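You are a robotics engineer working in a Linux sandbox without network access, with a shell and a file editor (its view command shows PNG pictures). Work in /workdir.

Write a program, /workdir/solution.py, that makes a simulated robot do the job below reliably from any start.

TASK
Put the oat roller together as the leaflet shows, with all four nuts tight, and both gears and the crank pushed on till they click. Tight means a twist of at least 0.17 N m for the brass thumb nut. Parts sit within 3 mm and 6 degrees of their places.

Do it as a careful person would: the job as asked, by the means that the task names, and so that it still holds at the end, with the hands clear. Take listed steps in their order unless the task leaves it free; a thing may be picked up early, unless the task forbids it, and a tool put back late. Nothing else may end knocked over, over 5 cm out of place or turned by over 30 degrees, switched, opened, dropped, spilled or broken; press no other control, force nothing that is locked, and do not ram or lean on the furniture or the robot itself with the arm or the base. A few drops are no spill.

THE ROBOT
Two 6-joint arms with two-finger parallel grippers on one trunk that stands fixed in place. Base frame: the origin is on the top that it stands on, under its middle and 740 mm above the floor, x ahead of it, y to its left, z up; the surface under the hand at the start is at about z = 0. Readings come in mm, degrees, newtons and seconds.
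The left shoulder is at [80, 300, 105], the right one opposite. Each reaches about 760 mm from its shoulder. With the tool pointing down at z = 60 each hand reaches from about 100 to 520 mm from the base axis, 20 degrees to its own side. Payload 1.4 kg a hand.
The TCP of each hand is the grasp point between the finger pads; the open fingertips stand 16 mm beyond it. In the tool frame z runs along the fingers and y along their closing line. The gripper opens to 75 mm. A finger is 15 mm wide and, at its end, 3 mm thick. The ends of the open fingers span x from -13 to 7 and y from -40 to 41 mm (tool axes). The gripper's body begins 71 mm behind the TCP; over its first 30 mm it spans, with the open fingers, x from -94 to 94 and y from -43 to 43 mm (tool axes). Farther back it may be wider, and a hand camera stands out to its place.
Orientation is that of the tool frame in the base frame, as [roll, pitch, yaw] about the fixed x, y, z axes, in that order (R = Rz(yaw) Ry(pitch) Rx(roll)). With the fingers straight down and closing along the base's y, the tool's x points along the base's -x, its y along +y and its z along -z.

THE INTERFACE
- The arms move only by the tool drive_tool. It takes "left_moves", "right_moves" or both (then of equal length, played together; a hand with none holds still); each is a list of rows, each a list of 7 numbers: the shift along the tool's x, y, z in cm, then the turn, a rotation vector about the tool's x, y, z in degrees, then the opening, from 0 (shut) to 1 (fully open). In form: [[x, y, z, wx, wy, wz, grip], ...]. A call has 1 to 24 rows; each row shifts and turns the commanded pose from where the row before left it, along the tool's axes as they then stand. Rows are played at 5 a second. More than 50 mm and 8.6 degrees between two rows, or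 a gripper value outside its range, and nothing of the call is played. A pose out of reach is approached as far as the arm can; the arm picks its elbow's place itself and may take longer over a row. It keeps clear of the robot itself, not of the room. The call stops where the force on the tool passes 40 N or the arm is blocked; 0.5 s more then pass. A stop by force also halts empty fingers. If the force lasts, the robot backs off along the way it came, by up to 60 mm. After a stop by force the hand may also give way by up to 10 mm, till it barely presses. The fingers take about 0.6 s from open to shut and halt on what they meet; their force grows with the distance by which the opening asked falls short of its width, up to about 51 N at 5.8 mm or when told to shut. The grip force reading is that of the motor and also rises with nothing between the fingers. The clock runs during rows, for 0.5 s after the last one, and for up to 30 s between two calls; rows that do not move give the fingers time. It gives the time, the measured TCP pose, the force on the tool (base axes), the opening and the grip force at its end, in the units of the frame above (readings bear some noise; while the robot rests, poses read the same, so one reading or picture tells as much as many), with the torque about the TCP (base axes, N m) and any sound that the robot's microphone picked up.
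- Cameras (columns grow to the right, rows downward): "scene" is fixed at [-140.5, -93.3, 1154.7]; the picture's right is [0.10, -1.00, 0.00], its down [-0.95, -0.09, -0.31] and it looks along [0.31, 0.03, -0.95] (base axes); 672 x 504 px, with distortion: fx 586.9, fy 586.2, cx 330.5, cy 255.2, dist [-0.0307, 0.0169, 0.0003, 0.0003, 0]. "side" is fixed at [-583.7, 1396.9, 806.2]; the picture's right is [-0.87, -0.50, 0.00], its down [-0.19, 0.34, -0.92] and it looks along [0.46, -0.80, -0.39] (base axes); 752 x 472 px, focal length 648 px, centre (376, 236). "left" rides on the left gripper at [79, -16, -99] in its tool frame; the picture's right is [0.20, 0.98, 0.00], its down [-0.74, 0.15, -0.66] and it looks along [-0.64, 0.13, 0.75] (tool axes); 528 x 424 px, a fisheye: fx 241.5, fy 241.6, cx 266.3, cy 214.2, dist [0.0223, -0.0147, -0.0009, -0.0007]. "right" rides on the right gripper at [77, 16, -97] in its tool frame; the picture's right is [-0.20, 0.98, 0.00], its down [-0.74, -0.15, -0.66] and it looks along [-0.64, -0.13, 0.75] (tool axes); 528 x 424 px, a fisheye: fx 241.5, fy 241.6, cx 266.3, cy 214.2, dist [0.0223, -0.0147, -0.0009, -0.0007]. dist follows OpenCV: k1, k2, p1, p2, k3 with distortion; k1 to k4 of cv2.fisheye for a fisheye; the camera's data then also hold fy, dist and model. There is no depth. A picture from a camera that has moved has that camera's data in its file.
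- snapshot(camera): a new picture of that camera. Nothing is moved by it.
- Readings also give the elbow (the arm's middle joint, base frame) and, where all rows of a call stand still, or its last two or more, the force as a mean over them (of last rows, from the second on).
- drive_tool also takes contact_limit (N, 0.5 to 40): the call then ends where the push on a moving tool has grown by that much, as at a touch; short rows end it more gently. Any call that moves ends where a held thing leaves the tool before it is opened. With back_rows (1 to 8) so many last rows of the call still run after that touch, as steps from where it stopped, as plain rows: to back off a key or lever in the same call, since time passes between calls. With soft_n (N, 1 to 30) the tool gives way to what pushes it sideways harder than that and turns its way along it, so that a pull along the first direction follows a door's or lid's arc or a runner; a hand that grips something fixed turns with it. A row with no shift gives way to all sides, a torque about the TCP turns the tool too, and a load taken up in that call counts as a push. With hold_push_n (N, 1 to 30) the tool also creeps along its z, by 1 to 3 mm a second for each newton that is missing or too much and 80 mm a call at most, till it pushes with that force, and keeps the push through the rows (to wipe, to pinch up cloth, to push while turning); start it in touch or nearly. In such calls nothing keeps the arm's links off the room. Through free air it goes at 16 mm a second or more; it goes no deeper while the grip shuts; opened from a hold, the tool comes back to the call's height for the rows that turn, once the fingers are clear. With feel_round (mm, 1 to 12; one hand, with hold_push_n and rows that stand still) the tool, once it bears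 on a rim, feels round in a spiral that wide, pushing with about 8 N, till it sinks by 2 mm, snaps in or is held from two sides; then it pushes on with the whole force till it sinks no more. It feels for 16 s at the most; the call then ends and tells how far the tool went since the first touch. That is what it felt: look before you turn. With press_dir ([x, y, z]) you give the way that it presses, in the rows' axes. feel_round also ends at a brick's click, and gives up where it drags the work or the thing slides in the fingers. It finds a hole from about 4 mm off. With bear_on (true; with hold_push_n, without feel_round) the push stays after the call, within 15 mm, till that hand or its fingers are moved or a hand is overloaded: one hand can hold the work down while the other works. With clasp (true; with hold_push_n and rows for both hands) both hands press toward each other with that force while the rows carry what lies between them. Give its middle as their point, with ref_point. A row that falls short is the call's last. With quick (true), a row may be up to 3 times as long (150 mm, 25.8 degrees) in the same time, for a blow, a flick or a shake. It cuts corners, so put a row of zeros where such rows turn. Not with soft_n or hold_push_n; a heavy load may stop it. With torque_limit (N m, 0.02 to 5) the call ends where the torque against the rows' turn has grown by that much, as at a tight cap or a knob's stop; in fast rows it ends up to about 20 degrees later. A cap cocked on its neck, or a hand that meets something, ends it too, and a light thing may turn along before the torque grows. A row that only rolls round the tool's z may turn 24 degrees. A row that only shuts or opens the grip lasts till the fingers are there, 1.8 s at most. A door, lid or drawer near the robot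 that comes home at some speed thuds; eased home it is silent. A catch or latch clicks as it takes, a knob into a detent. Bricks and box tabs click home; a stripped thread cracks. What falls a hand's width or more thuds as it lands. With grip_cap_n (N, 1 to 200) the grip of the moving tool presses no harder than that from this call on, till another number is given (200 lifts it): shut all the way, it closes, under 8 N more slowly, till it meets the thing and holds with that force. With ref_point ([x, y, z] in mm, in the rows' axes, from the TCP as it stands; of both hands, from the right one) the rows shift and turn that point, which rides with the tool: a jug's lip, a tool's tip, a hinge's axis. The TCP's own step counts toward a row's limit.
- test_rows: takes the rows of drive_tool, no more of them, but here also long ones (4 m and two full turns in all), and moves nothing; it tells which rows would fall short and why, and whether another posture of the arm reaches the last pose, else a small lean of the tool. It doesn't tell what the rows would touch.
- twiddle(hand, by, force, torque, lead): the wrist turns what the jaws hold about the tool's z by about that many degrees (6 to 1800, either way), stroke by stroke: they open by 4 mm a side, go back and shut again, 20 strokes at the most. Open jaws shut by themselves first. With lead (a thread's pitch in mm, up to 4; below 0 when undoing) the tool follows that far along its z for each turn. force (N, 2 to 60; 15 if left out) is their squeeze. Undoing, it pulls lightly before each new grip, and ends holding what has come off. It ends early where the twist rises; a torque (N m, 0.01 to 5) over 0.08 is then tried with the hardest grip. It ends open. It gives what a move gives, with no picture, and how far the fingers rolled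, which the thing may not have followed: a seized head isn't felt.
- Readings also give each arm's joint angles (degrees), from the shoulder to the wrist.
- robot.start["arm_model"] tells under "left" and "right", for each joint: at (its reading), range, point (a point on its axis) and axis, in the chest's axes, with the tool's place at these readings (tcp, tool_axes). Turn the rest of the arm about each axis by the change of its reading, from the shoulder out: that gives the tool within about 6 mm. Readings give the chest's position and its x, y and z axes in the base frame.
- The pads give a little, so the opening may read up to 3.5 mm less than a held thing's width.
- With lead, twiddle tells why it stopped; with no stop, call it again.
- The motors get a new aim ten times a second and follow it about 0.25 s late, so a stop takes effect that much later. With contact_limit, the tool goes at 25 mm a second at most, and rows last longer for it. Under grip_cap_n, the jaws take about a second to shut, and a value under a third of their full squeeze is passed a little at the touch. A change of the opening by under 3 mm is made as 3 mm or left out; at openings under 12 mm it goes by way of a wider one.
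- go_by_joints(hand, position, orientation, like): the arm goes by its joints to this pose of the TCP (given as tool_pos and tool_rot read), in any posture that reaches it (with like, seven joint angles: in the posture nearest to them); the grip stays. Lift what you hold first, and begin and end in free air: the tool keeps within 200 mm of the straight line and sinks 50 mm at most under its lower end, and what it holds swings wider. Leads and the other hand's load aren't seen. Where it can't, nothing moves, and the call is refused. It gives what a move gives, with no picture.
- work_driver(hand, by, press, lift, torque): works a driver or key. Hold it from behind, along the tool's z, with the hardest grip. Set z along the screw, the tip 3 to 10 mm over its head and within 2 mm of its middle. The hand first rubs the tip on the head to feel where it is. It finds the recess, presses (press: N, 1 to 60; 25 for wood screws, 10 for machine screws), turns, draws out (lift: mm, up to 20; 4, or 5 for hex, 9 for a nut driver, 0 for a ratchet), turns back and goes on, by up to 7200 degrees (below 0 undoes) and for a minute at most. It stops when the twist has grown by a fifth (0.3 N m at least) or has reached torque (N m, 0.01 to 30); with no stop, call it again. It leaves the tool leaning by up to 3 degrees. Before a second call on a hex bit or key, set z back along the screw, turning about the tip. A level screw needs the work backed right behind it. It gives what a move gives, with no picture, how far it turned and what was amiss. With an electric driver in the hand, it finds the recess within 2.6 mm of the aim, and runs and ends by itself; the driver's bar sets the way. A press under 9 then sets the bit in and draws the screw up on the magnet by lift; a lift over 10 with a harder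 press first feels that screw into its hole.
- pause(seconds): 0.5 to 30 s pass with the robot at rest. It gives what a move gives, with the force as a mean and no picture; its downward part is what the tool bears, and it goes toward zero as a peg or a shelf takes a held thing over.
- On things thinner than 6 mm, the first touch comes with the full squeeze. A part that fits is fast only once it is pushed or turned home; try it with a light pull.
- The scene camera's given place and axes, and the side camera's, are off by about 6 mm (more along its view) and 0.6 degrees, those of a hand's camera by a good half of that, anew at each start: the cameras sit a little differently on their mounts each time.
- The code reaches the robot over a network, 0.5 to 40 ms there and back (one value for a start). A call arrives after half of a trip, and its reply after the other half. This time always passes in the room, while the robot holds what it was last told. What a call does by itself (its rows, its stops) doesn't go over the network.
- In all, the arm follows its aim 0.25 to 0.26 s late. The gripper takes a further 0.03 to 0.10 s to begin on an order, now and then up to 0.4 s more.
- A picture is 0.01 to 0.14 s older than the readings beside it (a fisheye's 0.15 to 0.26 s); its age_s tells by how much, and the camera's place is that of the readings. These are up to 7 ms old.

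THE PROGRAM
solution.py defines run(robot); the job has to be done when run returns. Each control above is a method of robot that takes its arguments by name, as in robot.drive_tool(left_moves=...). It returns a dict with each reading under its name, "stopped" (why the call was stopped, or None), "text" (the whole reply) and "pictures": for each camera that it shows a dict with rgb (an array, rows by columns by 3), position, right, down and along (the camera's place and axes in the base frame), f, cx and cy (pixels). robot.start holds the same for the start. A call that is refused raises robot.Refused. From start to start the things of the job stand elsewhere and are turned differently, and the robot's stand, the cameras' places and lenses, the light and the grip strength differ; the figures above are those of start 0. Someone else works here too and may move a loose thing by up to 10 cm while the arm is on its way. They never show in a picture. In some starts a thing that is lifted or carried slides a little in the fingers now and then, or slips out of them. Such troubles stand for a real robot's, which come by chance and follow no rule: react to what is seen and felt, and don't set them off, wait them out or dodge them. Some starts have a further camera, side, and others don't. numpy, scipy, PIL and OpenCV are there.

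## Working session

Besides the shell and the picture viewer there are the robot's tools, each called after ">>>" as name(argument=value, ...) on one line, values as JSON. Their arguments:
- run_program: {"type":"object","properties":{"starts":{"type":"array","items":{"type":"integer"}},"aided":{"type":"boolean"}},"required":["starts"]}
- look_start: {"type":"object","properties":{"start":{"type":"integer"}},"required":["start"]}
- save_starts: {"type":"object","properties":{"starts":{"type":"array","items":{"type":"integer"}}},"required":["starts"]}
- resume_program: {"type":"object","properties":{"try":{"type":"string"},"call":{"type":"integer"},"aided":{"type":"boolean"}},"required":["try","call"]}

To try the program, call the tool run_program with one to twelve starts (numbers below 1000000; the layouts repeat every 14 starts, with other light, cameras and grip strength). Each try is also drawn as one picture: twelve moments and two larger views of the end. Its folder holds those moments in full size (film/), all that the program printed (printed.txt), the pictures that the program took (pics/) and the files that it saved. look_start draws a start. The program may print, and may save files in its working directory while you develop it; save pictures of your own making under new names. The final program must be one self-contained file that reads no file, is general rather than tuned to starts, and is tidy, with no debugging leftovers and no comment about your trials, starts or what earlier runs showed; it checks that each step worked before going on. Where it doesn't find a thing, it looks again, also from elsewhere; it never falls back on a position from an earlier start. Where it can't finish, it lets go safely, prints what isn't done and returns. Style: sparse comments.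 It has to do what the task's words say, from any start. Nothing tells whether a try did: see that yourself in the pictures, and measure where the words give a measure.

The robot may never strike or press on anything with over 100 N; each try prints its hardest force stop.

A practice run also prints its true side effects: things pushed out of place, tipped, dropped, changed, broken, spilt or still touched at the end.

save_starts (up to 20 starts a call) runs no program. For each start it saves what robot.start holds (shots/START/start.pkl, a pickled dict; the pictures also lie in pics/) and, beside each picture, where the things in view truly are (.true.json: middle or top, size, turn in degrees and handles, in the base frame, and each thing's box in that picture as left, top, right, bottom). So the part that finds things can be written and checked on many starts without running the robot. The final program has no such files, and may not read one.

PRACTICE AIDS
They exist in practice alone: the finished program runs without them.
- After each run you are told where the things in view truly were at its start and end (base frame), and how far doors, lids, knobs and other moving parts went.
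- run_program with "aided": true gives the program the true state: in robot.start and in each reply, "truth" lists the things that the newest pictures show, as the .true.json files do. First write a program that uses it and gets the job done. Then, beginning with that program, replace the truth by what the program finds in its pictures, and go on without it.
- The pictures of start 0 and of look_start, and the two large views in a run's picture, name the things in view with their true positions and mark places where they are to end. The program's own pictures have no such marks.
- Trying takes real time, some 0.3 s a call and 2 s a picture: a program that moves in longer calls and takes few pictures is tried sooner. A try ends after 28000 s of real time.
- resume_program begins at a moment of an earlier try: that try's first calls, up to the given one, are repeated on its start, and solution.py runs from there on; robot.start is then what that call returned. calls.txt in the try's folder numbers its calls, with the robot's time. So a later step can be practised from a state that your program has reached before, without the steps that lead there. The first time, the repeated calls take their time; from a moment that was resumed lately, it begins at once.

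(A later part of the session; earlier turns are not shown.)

```bash
cd /workdir; cat src/h_find.py; cat fx5.py; cat mall.sh; cat mr.py
```

```text
# ---------------------------------------------------------------- finding things

# Brightness, red over green and green over blue (logarithms, against the table), and how busy the picture is there.
TONES = np.array([
    [(0.0, 0.0, 0.0, 0.14), (0.08, 0.025, 0.047, 0.11)], [(-1.06, -0.05, -0.1, 0.3), (0.39, 0.11, 0.18, 0.2)],
    [(-0.79, -0.15, 0.14, 0.38), (0.37, 0.14, 0.13, 0.1)], [(-0.73, 0.48, 0.28, 0.36), (0.28, 0.24, 0.27, 0.16)],
    [(-0.25, 0.12, 0.42, 0.44), (0.24, 0.08, 0.42, 0.06)], [(-0.01, -0.07, -0.1, 0.39), (0.2, 0.06, 0.11, 0.07)],
    [(-0.15, -0.05, -0.08, 0.41), (0.23, 0.08, 0.13, 0.07)], [(-0.28, 0.12, 0.23, 0.42), (0.27, 0.08, 0.21, 0.08)]], np.float32)
LEVELS = np.array([0, 12, 21, 38, 58, 79, 130, 200, 263])
CELL = 5
TWO_WAYS = ('base', 'frame', 'cradle', 'box')
TUMBLES = {'frame': ((-1, 0, 0), (1, 0, 0)), 'box': ((-1, 0, 0), (1, 0, 0), (0, 1, 0), (0, 0, 1)),
           'bar': ((1, 0, 0),), 'nut': ((1, 0, 0), (0, 0, 1)), 'white gear': ((1, 0, 0),), 'brass gear': ((1, 0, 0),),
           'crank': ((-1, 0, 0),), 'hopper': ((1, 0, 0), (0, 1, 0), (0, 0, 1))}
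EVERYWHERE = ((-300, -1050), (1100, 1050))


class Shot:
    """A picture kept for searching, with the robot masked out."""

    def __init__(self, world, eye, pic):
        self.world, self.eye, self.q, self.view = world, eye, eye.q, View(pic)
        self.pic = pic  #D
        lens, I = self.view.lens, inv(eye.camera)
        rays = lens.rays(np.mgrid[1.5:lens.h:4, 1.5:lens.w:4][::-1].transpose(1, 2, 0))
        balls = [FIXED_BALLS, np.c_[FOOT_PLATES[::3], np.full(len(FOOT_PLATES[::3]), 10)]]
        balls += [np.column_stack(arm_balls(h, h.q, h is not eye)) + [0, 0, 0, 6 if h.settled else 18] for h in world.hands]
        balls = np.vstack(balls)
        C = apply(I, balls[:, :3])
        far = np.linalg.norm(C, axis=1)
        seen = far > balls[:, 3] + (70 if eye in world.hands else 0)
        limit = np.sqrt(far ** 2 - np.minimum(balls[:, 3], far) ** 2)[seen]
        self.robot = np.array([(row @ C[seen].T > limit).any(-1) for row in rays])
        self.view.free = self.full_size(~self.robot)
        if eye in world.hands:
            M = inv(eye.pose) @ eye.camera
            self.robot |= hand_shape(round(eye.opening)).hides(M[:3, 3], apply(M, 400 * rays.reshape(-1, 3)), 2).reshape(rays.shape[:2])
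        self.robot |= rays[..., 2] < 0.47

    def full_size(self, mask):
        return cv2.resize(mask.astype(np.uint8), self.view.rgb.shape[1::-1], interpolation=cv2.INTER_NEAREST)

    def refresh(self):
        """Takes up the latest camera estimate, and masks the things that are known."""
        self.camera = self.eye.camera_at(self.q)
        self.view.free = self.full_size(~self.robot)
        for thing in self.world.known:
            self.cover(thing)

    def cover(self, thing):
        for corners in thing.shape.corners:
            P = corners if len(corners) > 8 else (corners + np.linspace(0, 0.5, 5)[:, None, None, None] * (corners[:, None] - corners))
            P = apply(inv(self.camera) @ thing.pose, P.reshape(-1, 3))
            P = P[unit(P)[:, 2] > 0.2]
            if len(P):
                cv2.fillConvexPoly(self.view.free, cv2.convexHull(np.round(self.view.lens.project(P)).astype(np.int32)), 0)

    def sharpness(self, P):
        """How much the picture can tell about these points (0 to 1), and their pixels."""
        Pc = apply(inv(self.camera), P)
        uv = self.view.lens.project(Pc)
        fine = np.minimum(1.5 * self.view.lens.fx / np.linalg.norm(Pc, axis=-1), 1) ** 2
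        return fine * self.view.inside(Pc, uv), uv

    @cached_property
    def paints(self):
        """How well each pixel agrees with each paint (0 to 1)."""
        corners = np.array([t.middle[:2] for t in self.world.known] + [(-60, 0), (200, 0), (60, 200), (60, -200)])
        table = np.c_[self.world.rng.dirichlet(np.full(len(corners), 0.2), 3000) @ corners, np.zeros(3000)]
        weight, uv = self.sharpness(table)
        tone = np.log(self.view.soft + 6) @ np.array([[0.5, 1, 0], [0.5, -1, 1], [0, 0, -1]], np.float32)
        if np.count_nonzero(weight) < 30:
            return None
        plain = np.median(lookup(tone, uv[weight > 0]), 0)
        tone -= plain
        busy = cv2.GaussianBlur(np.linalg.norm(self.view.field(0), axis=2), (0, 0), 3)
        light, red, yellow = tone.transpose(2, 0, 1)
        bare = np.float32((busy < 0.25) & (light > -0.75) & (yellow > -0.08 - 0.3 * np.minimum(light, 0)) & (red < 0.1 - 0.12 * light))
        local = cv2.GaussianBlur(bare[..., None] * tone, (0, 0), 16) / (cv2.GaussianBlur(bare, (0, 0), 16)[..., None] + 0.03)
        tone = np.dstack([tone - local, busy])
        odds = np.dstack([np.prod(1 + ((tone - mean) / sd) ** 2 / 5, 2) ** -1.5 / np.sqrt(sd.prod()) for mean, sd in TONES])
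        return np.uint8(255 * odds / odds.max(2, keepdims=True))


class Guise:
    """One way in which a kind of thing can lie, with sample points (x, y, level, paint) of how it looks from above."""

    def __init__(self, kind, rest=np.eye(4), stock=()):
        self.shape, self.stock = shape_of(kind, stock), stock
        rest = shift(*-apply(rest, self.shape.middle)[:2]) @ rest
        self.rest = shift(z=max(-apply(rest, self.shape.hull)[:, 2].min(), 0)) @ rest
        P, paint = self.shape.skin
        top = np.random.default_rng(0).permutation(len(P))[:1500]
        top = top[~self.shape.hides(apply(inv(self.rest), (0, 0, 5000)), P[top], -0.4)]
        P, paint = apply(self.rest, P[top]), paint[top]
        level = np.abs(P[:, 2:] - LEVELS).argmin(1)
        near = np.flatnonzero(np.abs(P[:, 2] - LEVELS[level]) < 8)
        shares = np.sqrt(np.bincount(paint[near]))
        near = np.concatenate([near[paint[near] == k][:int(60 * share / shares.sum())] for k, share in enumerate(shares)])
        self.inner, self.level, self.paint = P[near, :2], level[near], paint[near]
        eye = apply(inv(self.rest), (0, 0, 5000))
        P = self.shape.edges(eye)
        P, D = (x[~self.shape.hides(eye, P)] for x in (apply(self.rest, P), self.shape.along @ self.rest[:3, :3].T))
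        level = np.abs(P[:, 2:] - LEVELS).argmin(1)
        near = np.random.default_rng(0).permutation(np.flatnonzero((np.abs(P[:, 2] - LEVELS[level]) < 8) & (np.abs(D[:, 2]) < 0.1)))[:70]
        self.edge, self.edge_level, self.edge_way = P[near, :2], level[near], np.arctan2(D[near, 0], -D[near, 1])
        flat = apply(self.rest, self.shape.hull)[:, :2]
        sides, ways = ConvexHull(flat).equations, unit(rz(np.arange(-30, 330, 30.0))[:, :2, 0] * np.ptp(flat, axis=0))
        reach = ((11 - sides[:, 2]) / np.maximum(ways @ sides[:, :2].T, 1e-6)).min(1)
        self.outer = (ways * reach[:, None]).reshape(4, 3, 2)
        self.outer_level = level[cKDTree(P[:, :2]).query(self.outer)[1]]
        self.radius = np.linalg.norm(flat, axis=1).max()
        upright = abs(self.rest[2, 2]) > 0.99
        span = 1 if kind in ROUND and upright else 180 if upright and kind in ('base', 'bar', 'hopper', 'lid') else 360
        self.yaws = np.linspace(0, span, int(span / np.clip(520 / self.radius, 5, 15)) or 1, endpoint=False)


def resting(shape, down):
    """How a shape lies on the face of its hull that is met going `down` from its centre."""
    faces = ConvexHull(shape.hull).equations
    normal = faces[np.argmin(faces[:, :3] @ down / (faces @ np.r_[shape.centre, 1])), :3]
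    side = unit(np.cross(normal, (0.01, 1, 0.01) if abs(normal[1]) < 0.7 else (1, 0, 0)))
    return pose([side, np.cross(side, normal), -normal])


@lru_cache(None)
def fallen_guises(kind):
    return [Guise(kind, resting(shape_of(kind), down)) for down in TUMBLES.get(kind, ())]


@lru_cache(None)
def guises(kind):
    if kind == 'cradle':
        return [Guise(kind, stock=stock) for stock in (ROLLERS, ROLLERS[::-1])]
    return [Guise(kind, rx(a)) for a in (90, -90)] if kind == 'crank' else [Guise(kind)]


class Chart:
    """The paints seen at each place and height over a part of the table, pooled over some shots."""

    def __init__(self, world, shots, area):
        self.world = world
        for shot in shots:
            shot.refresh()
        self.shots = [shot for shot in shots if shot.paints is not None]
        self.x, self.y = (np.arange(lo, hi, CELL, np.float32) for lo, hi in zip(*area))
        self.paints = np.zeros((len(LEVELS), len(PAINTS), len(self.x), len(self.y)), np.float32)
        self.edges = np.zeros((len(LEVELS), len(self.x), len(self.y)), np.complex64)
        for paints, edges, z in zip(self.paints, self.edges, LEVELS):
            P = np.dstack([*np.meshgrid(self.x, self.y, indexing='ij'), np.full(edges.shape, z, np.float32)])
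            total = np.full(edges.shape, 0.04, np.float32)
            for shot in self.shots:
                weight, uv = map(np.float32, shot.sharpness(P))
                for k in (0, 4):
                    paints[k:k + 4] += cv2.remap(shot.paints[..., k:k + 4], uv, None, cv2.INTER_LINEAR).transpose(2, 0, 1) * weight
                field = cv2.remap(shot.view.field(1.8), uv, None, cv2.INTER_LINEAR).view(np.complex64)[..., 0]
                across = np.sqrt(field).conj()
                across = sum((across * d).real * k for d, k in zip(np.gradient(uv.view(np.complex64)[..., 0]), (1, 1j)))
                edges += across ** 2 / (np.abs(across) ** 2 + 1e-9) * np.abs(field) * weight
                total += weight
            paints /= 255 * total
            edges /= total

    def mean(self, maps, points, yaw):
        """For each place, the mean of the maps at the points of a thing that lies there."""
        total = np.zeros((len(self.x), len(self.y)), np.float32)
        for image, (i, j) in zip(maps, np.round(points @ rz(yaw)[:2, :2].T / CELL).astype(int)):
            h, w = max(len(self.x) - abs(i), 0), max(len(self.y) - abs(j), 0)
            total[max(-i, 0):, max(-j, 0):][:h, :w] += image[max(i, 0):, max(j, 0):][:h, :w]
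        return total / len(points)

    def fits(self, guise):
        """For each yaw and place: how well the thing's paints show with bare table on all four sides, and its edges as well."""
        @lru_cache(30)
        def across(level, sector):
            return np.ascontiguousarray((self.edges[level] * np.complex64(np.exp(-2j * np.pi * sector / 12))).real)

        P = self.paints
        around = np.maximum(P[:, 0], 0.7 * P[:, -1]) * (1 - 0.7 * P[:, np.bincount(guise.paint).argmax()])
        around += 0.5 * np.maximum(1 - 2 * P.max(1), 0) + 0.05
        around = np.maximum(around, around[0])
        inner = [P[level, paint] for level, paint in zip(guise.level, guise.paint)]
        sides = [([around[level] for level in levels], points) for levels, points in zip(guise.outer_level, guise.outer)]
        colours, scores = np.zeros((2, len(guise.yaws), len(self.x), len(self.y)), np.uint8)
        for k, yaw in enumerate(guise.yaws):
            colour = self.mean(inner, guise.inner, yaw) * np.prod([self.mean(*side, yaw) for side in sides], 0) ** 0.25
            sectors = np.round((guise.edge_way + np.radians(yaw)) * 12 / np.pi).astype(int) % 12
            edges = self.mean(map(across, guise.edge_level, sectors), guise.edge, yaw) + 0.1
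            colours[k], scores[k] = np.clip([200 * colour, 400 * colour * edges], 0, 255)
        return colours, scores

    def candidates(self, guise, count, hints):
        """Likely poses, the hinted ones among them, each with its colour score."""
        x, y = self.x[:, None], self.y
        colours, scores = self.fits(guise)
        if guise.shape is shape_of('leaflet', ()):
            for layer, facing in zip(scores, np.radians(guise.yaws)):
                layer *= x * np.cos(facing) + y * np.sin(facing) > 250
        else:
            scores *= (np.hypot(x - 60, np.abs(y) - 300) < 880) & (x > -250)
        best, found = scores.max(0), []
        for T in hints:
            flat = T @ inv(guise.rest)
            i, j = np.abs(self.x - flat[0, 3]).argmin(), np.abs(self.y - flat[1, 3]).argmin()
            if flat[2, 2] > 0.99:
                found.append((colours[:, max(i - 1, 0):i + 2, max(j - 1, 0):j + 2].max() / 200, T))
        for thing in self.world.known:
            for x, y, _, r in placed(thing.pose, thing.shape.balls):
                cv2.circle(best, (int((y - self.y[0]) / CELL), int((x - self.x[0]) / CELL)), int(r / CELL), 0, -1)
        for _ in range(count):
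            i, j = np.unravel_index(best.argmax(), best.shape)
            if best[i, j] < 20:
                break
            cv2.circle(best, (int(j), int(i)), int(guise.radius / CELL) + 1, 0, -1)
            n = int(guise.radius / CELL / 3)
            i, j = max(i - n, 0), max(j - n, 0)
            near = scores[:, i:i + 2 * n + 1, j:j + 2 * n + 1]
            by_yaw = near.max((1, 2))
            peaks = (by_yaw >= np.roll(by_yaw, 1)) & (by_yaw >= np.roll(by_yaw, -1)) & (by_yaw > 0.75 * by_yaw.max())
            peaks = sorted(np.flatnonzero(peaks), key=by_yaw.__getitem__, reverse=True)[:4]
            for k in peaks if guise.radius > 20 else range(len(guise.yaws)):
                a, b = np.unravel_index(near[k].argmax(), near[k].shape)
                found.append((colours[k, i + a, j + b] / 200, shift(self.x[i + a], self.y[j + b]) @ rz(guise.yaws[k]) @ guise.rest))
        return found

    def tracks(self, shape, T, count):
        """A shape's edges in the shots that show it best, each with a weight."""
        worth = np.array([shot.sharpness(apply(T, shape.point[::8]))[0].mean() for shot in self.shots])
        found = [(Track(self.shots[k].view, shape, inv(self.shots[k].camera) @ T, []), worth[k]) for k in np.argsort(-worth)[:count]]
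        return [(track, weight) for track, weight in found if len(track.shown) > 15]

    def edge_fit(self, guise, T):
        """Slides and turns a pose onto the edges seen: (score, pose)."""
        score, free = 0.0, np.eye(6)[:, 2:5] * [0.1 * (len(guise.yaws) > 1), *[2.5 + guise.radius / 16] * 2]
        for scale in (1, 0.4):
            flat, tracks = pose(T[:3, :3].T, guise.shape.middle), self.tracks(guise.shape, T, 4)
            if not tracks:
                return 0.0, T
            parts = [(track.view, *track.slide(90, self.world.rng), weight) for track, weight in tracks]
            score, g = search([(view, uv, angle * weight, J @ adjoint(flat) @ free * scale) for view, uv, angle, J, weight in parts],
                              self.world.rng, 400, 2)
            T = nudge(T @ flat, free * scale @ g) @ inv(flat)
            if score < 0.15:
                break
        return score, T

    def match(self, shape, T, only=None):
        """The share of a shape's edges (or of `only` some) that the shots show just where they belong."""
        slack = adjoint(shift(*shape.middle)) @ np.diag(spread(0.3, 1.2) ** 2) @ adjoint(shift(*shape.middle)).T
        hits, total = 0.0, 0.03
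        for track, weight in self.tracks(shape, T, 6):
            track.measure(track.Z, 3)
            change = np.zeros(6)
            for blur in (1.3, 0.9, 0.7, 0.6):
                H, b = track.normal_equations(change, blur)
                change = np.linalg.solve(H + inv(slack), b)
            share = track.share * (1 if only is None else only[track.shown])
            weight *= min(share.sum() / 12, 1)
            hits, total = hits + weight * np.minimum(track.hit * 1.6, 1) @ share / (share.sum() + 1e-6), total + weight
        return hits / total

    def crowded(self, guise, T):
        P = apply(T, guise.shape.skin[0][::5])
        near = [t for t in self.world.known if np.linalg.norm(t.middle - P.mean(0)) < t.shape.radius + guise.shape.radius]
        return any(np.mean(t.shape.depth(apply(inv(t.pose), P)).min(1) < 0.5) > 0.12 for t in near)

    def take(self, thing, guise, T):
        self.world.put_on_table(thing, T, 2, 2)
        for kind, at in zip(guise.stock, CRADLE_SEATS):
            self.world.put(self.world.of(kind)[0], T @ shift(0, *at), None, spread((0.01, 0.3, 1.5), (3, 2, 0.3)))
        for shot, member in product(self.shots, [thing, *self.world.of(*guise.stock)]):
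            shot.cover(member)

    def lead(self, first, second):
        """By how much one (guise, pose) shows better than another, judged by the edges that they do not share."""
        points = [apply(T, guise.shape.edges(apply(inv(T), T[:3, 3] + (0, 0, 900)))) for guise, T in (first, second)]
        a, b = (self.match(guise.shape, T, cKDTree(others).query(own)[0] > 2.5)
                for (guise, T), own, others in zip((first, second), points, points[::-1]))
        return a - b

    def stop_shown(self, T):
        """How plainly the back stop's face shows as a dark strip, with the base at T; below zero if it does not."""
        total = 0.0
        for shot in self.shots:
            y = 59.5 if apply(inv(T), shot.camera[:3, 3])[1] < 62 else 66
            rows = [(y, 18.8), (y, 21.5), (y, 24.5), (y, 27.5), (y, 30), (46, 18.8)]
            (seen, face), (also, beside) = (shot.sharpness(apply(T, [[(x, *row) for x in xs] for row in rows]))
                                            for xs in (range(-22, 23, 4), (-58, -50, -42, -34, 34, 42, 50, 58)))
            if np.mean(seen > 0) > 0.85 and np.mean(also > 0) > 0.85:
                a, b = (np.median(np.log(lookup(shot.view.soft, uv).mean(-1) + 6), 1) for uv in (face, beside))
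                darker, pixels = (b - a)[:-1].max() - max(b[-1] - a[-1], 0), np.linalg.norm(face[0] - face[4], axis=1).mean()
                total += np.clip(darker - 0.12, -0.08, 0.3) * min(pixels / 4, 1) ** 2
        return total

    def best_twin(self, kind, guise, T):
        """Of a pose and its look-alikes, the one that shows best, and its lead over the next."""
        about = T @ inv(guise.rest) @ shift(-7 * (kind == 'frame'))
        turned = about @ rz(180) @ inv(about) @ T
        if kind == 'base':
            leads = self.stop_shown(T) - self.stop_shown(turned)
        else:
            turned = self.edge_fit(guise, turned)[1]
            leads = self.lead((guise, T), (guise, turned))
        T = turned if leads < 0 else T
        if guise.stock:
            guise = max(guises(kind), key=lambda g: self.stock_fit(g, T))
        return guise, T, abs(leads)

    def stock_fit(self, guise, T):
        """How much brighter the fluted roller's place is than the black one's."""
        light = {kind: np.zeros(2) for kind in ROLLERS}
        for shot, (kind, at) in product(self.shots, zip(guise.stock, CRADLE_SEATS)):
            weight, uv = shot.sharpness(apply(T @ shift(0, *at), [(x, 0, 8) for x in range(-20, 21, 4)]))
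            light[kind] += weight @ np.log(lookup(shot.view.soft, uv).mean(1) + 6), weight.sum() + 1e-6
        return np.divide(*light['fluted roller']) - np.divide(*light['black roller'])

    def ranked(self, kind, count, hints, fallen):
        found = []
        for guise in guises(kind) + (fallen_guises(kind) if fallen else []):
            for colour, T in self.candidates(guise, count, hints):
                edges, T = self.edge_fit(guise, T)
                match = self.match(guise.shape, T) if edges > 0.12 else 0
                if match > 0.5:
                    found.append((0.4 * colour + edges + 0.6 * match - 0.03 * (guise not in guises(kind)), guise, T))
                self.tried(kind, colour, edges, match, T)  #D
        return sorted(found, key=lambda f: -f[0])

    def find(self, things, least):
        """Places those of the lost things that show clearly, large ones first."""
        for kind in COUNT:
            wanted = [t for t in things if t.kind == kind and t.lost and not (kind in ROLLERS and self.world.of('cradle')[0].lost)]
            hints = [t.pose for t in wanted if t.pose[:2, 3].any()]
            count, fallen = len(wanted) + 4 + 4 * (kind == 'brass gear'), any(t.dropped for t in wanted)
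            for score, guise, T in self.ranked(kind, count, hints, fallen) if wanted else []:
                if wanted and score > least and not self.crowded(guise, T):
                    thing = wanted.pop()
                    thing.sure = 1.0
                    if kind in TWO_WAYS and guise in guises(kind):
                        guise, T, thing.sure = self.best_twin(kind, guise, T)
                    self.take(thing, guise, T)
exec(open('dev.py').read())
def log(*a): print(*a)
job=restore('runs/033_start132/ck_frame.pkl',None); W=job.world
fr=W.of('frame'); print('base',flat_state(job.base.pose)*[1,1,57.3],'leaflet',flat_state(W.of('leaflet')[0].pose)*[1,1,57.3], [np.round(t.middle) for t in fr])
for k,s in enumerate(SEATS['frame']):
    p=s.on(job.base.pose); print('seat',k,np.round(p.goal[:3,3]),[(w.arm.side,round(w.cost,1),w.grip.centre.tolist(),np.round(w.path[0][:3,2],2).tolist()) for w in job.place_ways(fr[0],[p])][:4])
    for arm in job.arms:
        c=place_choices(Room(arm,(fr[0],),alone=True),'frame',p,grips_for(fr[0])); print('   ',arm.side,'finite bounds',np.isfinite(c.bound).sum(),len(c.bound))
print('--- 131')
job=restore('runs/033_start131/ck_brass.pkl',None); W=job.world
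print('base',flat_state(job.base.pose)*[1,1,57.3])
g=W.of('brass gear')[0]; p=SEATS['brass gear'][0].on(job.anchor('brass gear'))
for w in job.place_ways(g,[p]): print(w.arm.side,round(w.cost,1),w.grip.centre,np.round(w.grip.tool[:3,2],2),np.round(w.path[0][:3,2],2),w.spare, over_table('brass gear',np.eye(4),w.grip))
for gr in grips_of('brass gear'):
    print(gr.centre,np.round(gr.tool[:3,2],2),round(gr.cost,2),over_table('brass gear',np.eye(4),gr),[round(float(place_choices(Room(a,(g,),alone=True,slack=s),'brass gear',p,[gr]).exact(0)[0]),1) for s in (0,2.5) for a in job.arms])
export OMP_NUM_THREADS=1 OPENBLAS_NUM_THREADS=1
S=$1; shift
echo $@ | tr ' ' '\n' | xargs -P2 -I{} sh -c "timeout 900 python3 mock.py {} $S > /tmp/mock/{}.txt 2>&1"
for i in $@; do echo "$i: hauls $(grep -c 'PICK base' /tmp/mock/$i.txt) relays $(grep -c RELAY /tmp/mock/$i.txt) draws $(grep -c DRAW /tmp/mock/$i.txt) troubles $(grep -c TROUBLE /tmp/mock/$i.txt) $(tail -1 /tmp/mock/$i.txt | cut -c1-150)"; done
src=open('mock.py').read().split("if __name__")[0]; exec(src)
QUIET+=('PICK','CARRY','MAKE WAY')
def refind(self,t,shots=()):
    g=max((guises(t.kind)+fallen_guises(t.kind)),key=lambda g:-abs(g.rest[2,2]-t.pose[2,2]) if t.kind in ROUND else g.rest[2,:3]@t.pose[2,:3]); T=t.pose
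    d=g.rest[2,:3] if t.kind not in ROUND or abs(g.rest[2,2])>.5 else unit(T[2,:3]*[1,1,0]); w=np.cross(T[:3,:3]@d,UP); R=pose(rotvec(unit(w)*np.arcsin(min(np.linalg.norm(w),1)))@T[:3,:3])
    R=moved(R,t.middle-apply(R,t.shape.middle)); t.rel=moved(R,-apply(R,t.shape.hull)[:,2].min()*UP); t.dropped=t.lost=False
Scout.refind=refind
def ts(self,eye,view,thing,guesses,*a): thing.rel=min(guesses,key=lambda r:apply(eye.pose@r,thing.shape.centre)[2])
World.try_starts=ts
i=int(sys.argv[1]); rng=np.random.default_rng(i)
for kind in (sys.argv[2:] or TUMBLES):
    kind=kind.replace('_',' ')
    for g in fallen_guises(kind):
        job=mock_job(i,1); job.survey(); t=job.world.of(kind)[0]
        stops,cost=job.stops(t,(),g.rest)
        k=rng.choice(np.flatnonzero(cost<cost.min()+1.2)); t.rel=stops[k]; t0=time.time(); n=0
        try:
            while has_toppled(t) and n<6 and job.right(t): n+=1
            r='OK' if not has_toppled(t) else 'STUCK'
        except Trouble as e: r='TROUBLE %s'%e
        print('==',kind,np.round(-g.rest[2,:3],2),np.round(stops[k][:2,3]),len(g.yaws),len(g.inner),len(g.edge),r,n,round(time.time()-t0),flush=True)
```

```bash
cd /workdir; cat mock.py; cat src/z_dev.py; cat fx2.py; grep -E "ROUTE|HINDR" runs/033_start132/log.txt | tail -32; grep -E "ROUTE|HINDR" runs/033_start131/log.txt | tail -22
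```

```text
# kinematic stand-in for the robot: no pictures, perfect tracking; for debugging the planner
exec(open('dev.py').read())
import os
exec(open('plot.py').read())
LAY=pickle.load(open('layouts.pkl','rb'))
class Mock:
    class Refused(Exception): pass
    def __init__(s,st):
        s.start=st; s.T={k:T_of(st,k) for k in('left','right')}; s.g={k:75. for k in s.T}; s.job=None; s.rows=0; s.width=0
    def reply(s):
        r={'text':'heard: snap','stopped':None,'pictures':{}}
        for k,T in s.T.items():
            r.update({k+'_tool_pos':T[:3,3].copy(),k+'_tool_rot':Rotation.from_matrix(T[:3,:3]).as_euler('xyz',degrees=True),k+'_opening':s.g[k],k+'_finger_force':0,k+'_force':[0,0,0],k+'_wrist_torque':[0,0,0.4]})
        return r
    def drive_tool(s,**kw):
        for k in s.T:
            for r in kw.get(k+'_moves',[]):
                m=3 if kw.get('quick') else 1; assert np.linalg.norm(r[:3])<=5*m and np.linalg.norm(r[3:6])<=8.6*m
                s.T[k]=nudge(s.T[k],np.r_[np.radians(r[3:6]),np.array(r[:3])*10]); s.g[k]=r[6]*75; s.rows+=1
                if r[6]==0: s.g[k]=s.width
        return s.reply()
def fake_look(self,view=None,skip=None):
    Counter.pics+=1; self.view=None
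    for t in self.world.things:
        t.match=0.9
        if t.kind in('bar','box') and t.seat and t.parent is not self: t.rel=t.seat.goal
def fake_inspect(self,arm,thing):
    fake_look(arm); thing.match=0.9
    if thing.kind in CLICKING[:2] or getattr(thing,'shoved',0): thing.rel=thing.seat.goal
    elif thing.kind=='crank': thing.rel=moved(thing.rel,thing.seat.goal[:3,3]-thing.rel[:3,3])
_shove=Hands.shove
def shove(self,thing,*a):
    thing.shoved=1; return _shove(self,thing,*a)
Job.inspect=fake_inspect; Hands.shove=shove
Arm.look=fake_look; Arm.picture=lambda s:None; Arm.note=lambda *a:None
View=lambda p:None
STIFFNESS=STIFFNESS*1e4
_grasp=Hands.grasp
def grasp(self,thing,way):
    self.robot.robot.width=way.grip.width; return _grasp(self,thing,way)
Hands.grasp=grasp
_screw=Job.screw
def screw(self,*a):
    self.robot.robot.width=23; return _screw(self,*a)
Job.screw=screw
def review(self):
    Counter.pics+=1
    for t in self.world.things: t.lost=False
Scout.review=review
QUIET=('settle','closed','in hand','bite','down','slide','push','on','tighten','  more','MISFIT','stroke','lift','hauled','after','over','pressed','drawn')
def log(*a):
    if a[0] not in QUIET: print('%d %.1f'%(Counter.n,time.time()-T0),*a,flush=True)
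def show_truth(*a): pass
def checkpoint(*a): pass
def mock_job(i,seed=0):
    robot=Counter(Mock(start(i))); job=Job(robot); rng=np.random.default_rng(seed); L=list(LAY[i])
    if sum(k=='nut' for k,T in L)<4: L.append(('nut',shift(150,230)))
    for k,T in L:
        t=[t for t in job.world.of(k) if t.lost][0]; job.world.put_on_table(t,T,2,2)
    if seed:
        for a in job.arms: a.error[a.ZERO]=rng.normal(size=6)*[1,1,1,3,3,3]; a.error[a.STAND]=rng.normal(size=6)*spread((0.8,0.8,0.01),(8,8,4))
    def survey():
        for arm in job.arms: arm.follow([np.r_[arm.q[0], PARKED[:4], arm.q[5]], np.r_[-45, PARKED]], 42)
        corners = [apply(t.pose, t.shape.hull) for t in job.world.things] + [FOOT_PLATES, [(-48, 0, 0)]]
        job.table = ConvexHull(np.vstack(corners)[:, :2]).equations
    job.survey=survey
    return job
if __name__=='__main__':
    i=int(sys.argv[1]); job=mock_job(i,int(sys.argv[2]) if len(sys.argv)>2 else 0); B=job.base.pose
    _bb=job.bring_base
    def bb():
        _bb(); cv2.imwrite('/tmp/mock/%d.png'%i,draw_layout([(t.kind,t.pose) for t in job.world.things],str(i),[B]))
    job.bring_base=bb
    try: job.assemble(); print('DONE',end=' ')
    except Trouble as e: print('FAILED',e,end=' ')
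    print('pics',Counter.pics,'rows',job.robot.robot.rows,'calls',Counter.n,'cpu',round(time.time()-T0))


import pickle, time, os, traceback
np.set_printoptions(suppress=True, linewidth=250, precision=2, legacy='1.25')
LOG = None
T0 = time.time()
TIME_CAP = 6000


def log(*a):
    global LOG
    LOG = LOG or open('log.txt', 'w')
    print('%d %.0f' % (Counter.n, time.time() - T0), *a, file=LOG, flush=True)


class Counter:
    n, pics, truth = 0, 0, {}

    def __init__(self, robot):
        self.robot, self.start, self.Refused = robot, robot.start, robot.Refused

    def __getattr__(self, name):
        def call(**kw):
            r = getattr(self.robot, name)(**kw)
            Counter.n += 1
            Counter.last = {**getattr(Counter, 'last', {}), 'truth': None, **r}
            return r
        return call


def note(self, reply):
    odd = [l for l in reply.get('text', '').split('\n') if l and not l.startswith(('left_', 'right_', 'chest', 'clock', 'picture', 'stops so far')) and 'joints allow' not in l]
    if odd and 'pictures' in reply and not reply['pictures']: log('   !', odd)


def drawn(self, tracks, before):
    log('  look', self.side, 'pic%d' % Counter.n, np.round(gap(before, self.camera), 1), ' '.join('%s%.0f' % (getattr(t.thing, 'kind', 'F')[:3], t.quality * 100) for t in tracks))
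    os.makedirs('ov', exist_ok=True)
    im = cv2.resize((255 * (self.view.rgb[..., ::-1] / 255) ** 0.7).astype(np.uint8), None, fx=2, fy=2, interpolation=cv2.INTER_CUBIC)
    for t in tracks:
        for p in t.uv: im[int(np.clip(2 * p[1] + 1, 0, 847)), int(np.clip(2 * p[0] + 1, 0, 1055))] = (0, 255, 0) if t.quality > 0.38 else (0, 0, 255)
    cv2.imwrite('ov/%d.jpg' % Counter.n, im, [1, 92])


Arm.note, Arm.drawn = note, drawn


class Saver(pickle.Pickler):
    def persistent_id(self, o):
        if isinstance(o, Counter): return 'robot'
        if isinstance(o, View): return 'none'
        if isinstance(o, type) and globals().get(o.__name__) is o and o.__module__ == Job.__module__: return 'class ' + o.__name__
        if isinstance(o, Shape): return 'shape ' + next(k for k in list(COUNT) + list(ROLLERS) if shape_of(k) is o)


class Loader(pickle.Unpickler):
    def persistent_load(self, k):
        return self.robot if k == 'robot' else None if k == 'none' else globals()[k[6:]] if k.startswith('class') else shape_of(k[6:])


def checkpoint(job, name):
    log('CHECKPOINT', name, 'call', Counter.n)
    with open('ck_%s.pkl' % name, 'wb') as f: Saver(f).dump((job, Counter.n))


def restore(path, robot):
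    l = Loader(open(path, 'rb')); l.robot = robot
    job, Counter.n = l.load()
    return job


import glob, json


def scene_log(job, shot):
    log('  scene', ' '.join('%s%s' % (t.kind[:3], '--' if t.match is None else '%.0f' % (100 * t.match)) for t in job.world.known if t.kind != 'leaflet'))
    r = Counter.last
    if r.get('truth') and job.table is not None:
        errs = []
        for k, T in true_world(r['truth']):
            if k != 'cradle' and T[2, 3] < 26 and not any(gap(t.pose, T)[0] < 14 for t in job.world.of(k)):
                if np.abs(apply(inv(job.base.pose), T[:3, 3])[:2]).max() > 90: errs.append('%s %s' % (k, np.round(T[:2, 3])))
        if errs: log('  TRUTH differs', errs)


Chart.tried = lambda *a: None


def show_truth(job, *names):
    r = job.robot.snapshot(camera='scene')
    if not r.get('truth'): return
    B = [T for k, T in true_world(r['truth']) if k == 'base']
    if not B: return log('TRUTH no base')
    B = inv(B[0])
    log('TRUTH base', inv(B)[:2, 3], round(yaw_of(inv(B))), *['%s%s%d' % (KIND[t['name']][:3], np.round(apply(B, t['centre']), 1), wrap(t['yaw'] + yaw_of(B))) for t in r['truth'] if KIND.get(t['name']) in names and np.abs(apply(B, t['centre'])[:2]).max() < 130])


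def dump_shots(job, shots):
    if any(t.lost for t in job.world.things) and len(glob.glob('shots_*.pkl')) < 3:
        with open('shots_%d.pkl' % Counter.n, 'wb') as f: Saver(f).dump((job, shots))


def load_shots(path):
    l = Loader(open(path, 'rb')); l.robot = None
    job, shots = l.load()
    for s in shots:
        s.view = View(s.pic); s.__dict__.pop('paints', None)
    return job, shots
exec(open('dev.py').read())
def log(*a): print(*a)
path,kind,x,y=sys.argv[1],sys.argv[2],float(sys.argv[3]),float(sys.argv[4])
job,shots=load_shots(path); W=job.world
L=[]
Chart.tried=lambda s,k,c,e,m,T:L.append((k,c,e,m,*apply(T,shape_of(k).middle),yaw_of(T),*T[2,:3]))
for t in W.things: t.lost=True
ch=Chart(W,[s for s in shots if s.eye.settled],EVERYWHERE)
print(len(shots),len(ch.shots),[round(float(s.sharpness(np.array([[x,y,8.]]))[0][0]),2) for s in ch.shots])
ch.find(W.things,0.66)
print([(t.kind,np.round(t.middle)) for t in W.things if not t.lost], [t.kind for t in W.things if t.lost])
for l in L:
    if l[0]==kind: print(l[0],np.round(l[1:],2))
i,j=np.abs(ch.x-x).argmin(),np.abs(ch.y-y).argmin()
for g in guises(kind):
    c,s=ch.fits(g); print('near truth colour',c[:,i-3:i+4,j-3:j+4].max()/200,'score',s[:,i-3:i+4,j-3:j+4].max(),'best',np.sort(s.max(0).ravel())[-1], np.round(-g.rest[2,:3],2))
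19 278 HINDRANCE black roller [ 443.1  -119.37  205.6 ] [2.1 2.4 2.4]
19 278 HINDRANCE box [ 443.1  -119.37  205.6 ] [1.3 1.4 1.4]
19 280 HINDRANCE white gear [ 443.1  -119.37  205.6 ] [2.4 2.5 2.7]
19 282 HINDRANCE brass gear [ 443.1  -119.37  205.6 ] [2.6 3.2 3.2]
19 283 HINDRANCE crank [ 443.1  -119.37  205.6 ] [3.4 3.7 3.8]
37 353 ROUTE 14.9 [20, 20, 16] from [ 340.43 -383.21  145.03] to [ 443.41 -119.91  205.5 ] 10.4 7.3 ['frame']
58 412 ROUTE 13.4 [20, 20, 16] from [ 340.31 -383.22  145.04] to [ 443.25 -119.91  205.51] 10.4 7.3 []
72 462 ROUTE 12.5 [61, 20] from [ 397.14 -311.29  177.21] to [ 439.98 -144.95  184.41] 10.5 7.3 []
72 465 HINDRANCE black roller [ 439.98 -144.95  184.41] [1.7 1.8 1.9]
72 465 HINDRANCE box [ 439.98 -144.95  184.41] [1.4 1.4 1.7]
72 465 HINDRANCE white gear [ 439.98 -144.95  184.41] [1.8 1.9 2.4]
72 465 HINDRANCE brass gear [ 439.98 -144.95  184.41] [1.7 1.7 2.1]
72 466 HINDRANCE crank [ 439.98 -144.95  184.41] [3.3 3.4 4.3]
89 517 ROUTE 12.1 [16, 23] from [ 395.91 -247.24  153.38] to [ 450.05 -106.22  197.86] 10.1 7.3 []
89 522 HINDRANCE black roller [ 450.05 -106.22  197.86] [2.  2.1 2.2]
89 522 HINDRANCE box [ 450.05 -106.22  197.86] [1.3 1.4 1.4]
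89 522 HINDRANCE white gear [ 450.05 -106.22  197.86] [1.8 2.  2.6]
89 522 HINDRANCE brass gear [ 450.05 -106.22  197.86] [2.3 2.3 2.4]
89 523 HINDRANCE crank [ 450.05 -106.22  197.86] [3.4 3.4 3.5]
114 601 ROUTE 12.5 [19, 18] from [ 425.97 -226.66  158.19] to [ 461.93 -126.44  187.24] 10.5 7.3 []
114 603 HINDRANCE black roller [ 461.93 -126.44  187.24] [1.7 1.8 1.9]
114 603 HINDRANCE box [ 461.93 -126.44  187.24] [1.4 1.4 1.7]
114 604 HINDRANCE white gear [ 461.93 -126.44  187.24] [1.8 1.9 2.4]
114 605 HINDRANCE brass gear [ 461.93 -126.44  187.24] [1.7 1.7 2.2]
114 606 HINDRANCE crank [ 461.93 -126.44  187.24] [3.3 3.4 3.9]
128 660 ROUTE 11.7 [63] from [ 459.91 -173.21 -173.64] to [ 437.39 -136.41 -179.49] 10.7 7.3 []
128 662 HINDRANCE black roller [ 437.39 -136.41 -179.49] [1.7 1.8 1.9]
128 662 HINDRANCE box [ 437.39 -136.41 -179.49] [1.4 1.5 1.7]
128 663 HINDRANCE white gear [ 437.39 -136.41 -179.49] [1.8 1.9 2. ]
128 663 HINDRANCE brass gear [ 437.39 -136.41 -179.49] [1.7 1.9 2.1]
128 665 HINDRANCE crank [ 437.39 -136.41 -179.49] [3.4 3.7 4.8]
141 707 ROUTE 10.8 [] from [ 446.36 -142.01  179.17] to [ 446.36 -142.01  179.17] 10.8 7.3 []
19 266 ROUTE 8.9 [56] from [319.89 -42.3  -84.06] to [ 263.48   17.31 -123.58] 7.9 5.9 []
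19 285 HINDRANCE black roller [ 263.48   17.31 -123.58] [2.  2.1 2.2]
19 286 HINDRANCE box [ 263.48   17.31 -123.58] [1.3 1.4 1.5]
19 287 HINDRANCE white gear [ 263.48   17.31 -123.58] [3.  4.1]
19 288 HINDRANCE brass gear [ 263.48   17.31 -123.58] [3.2 5.2]
19 289 HINDRANCE crank [ 263.48   17.31 -123.58] [3.4 4.2 4.4]
35 356 ROUTE 7.2 [32] from [ 269.01   14.59 -126.67] to [ 319.09  -63.64 -161.48] 6.2 5.9 []
35 366 HINDRANCE black roller [ 319.09  -63.64 -161.48] [1.7 1.7 1.9]
35 366 HINDRANCE box [ 319.09  -63.64 -161.48] [1.3 1.3 1.4]
35 367 HINDRANCE white gear [ 319.09  -63.64 -161.48] [3.3 3.8 4.6]
35 368 HINDRANCE brass gear [ 319.09  -63.64 -161.48] [2.7 2.9 4.8]
35 370 HINDRANCE crank [ 319.09  -63.64 -161.48] [5.1 6.9 7.7]
35 372 ROUTE 8.0 [] from [ 269.01   14.59 -126.67] to [ 269.01   14.59 -126.67] 8.0 5.9 []
```

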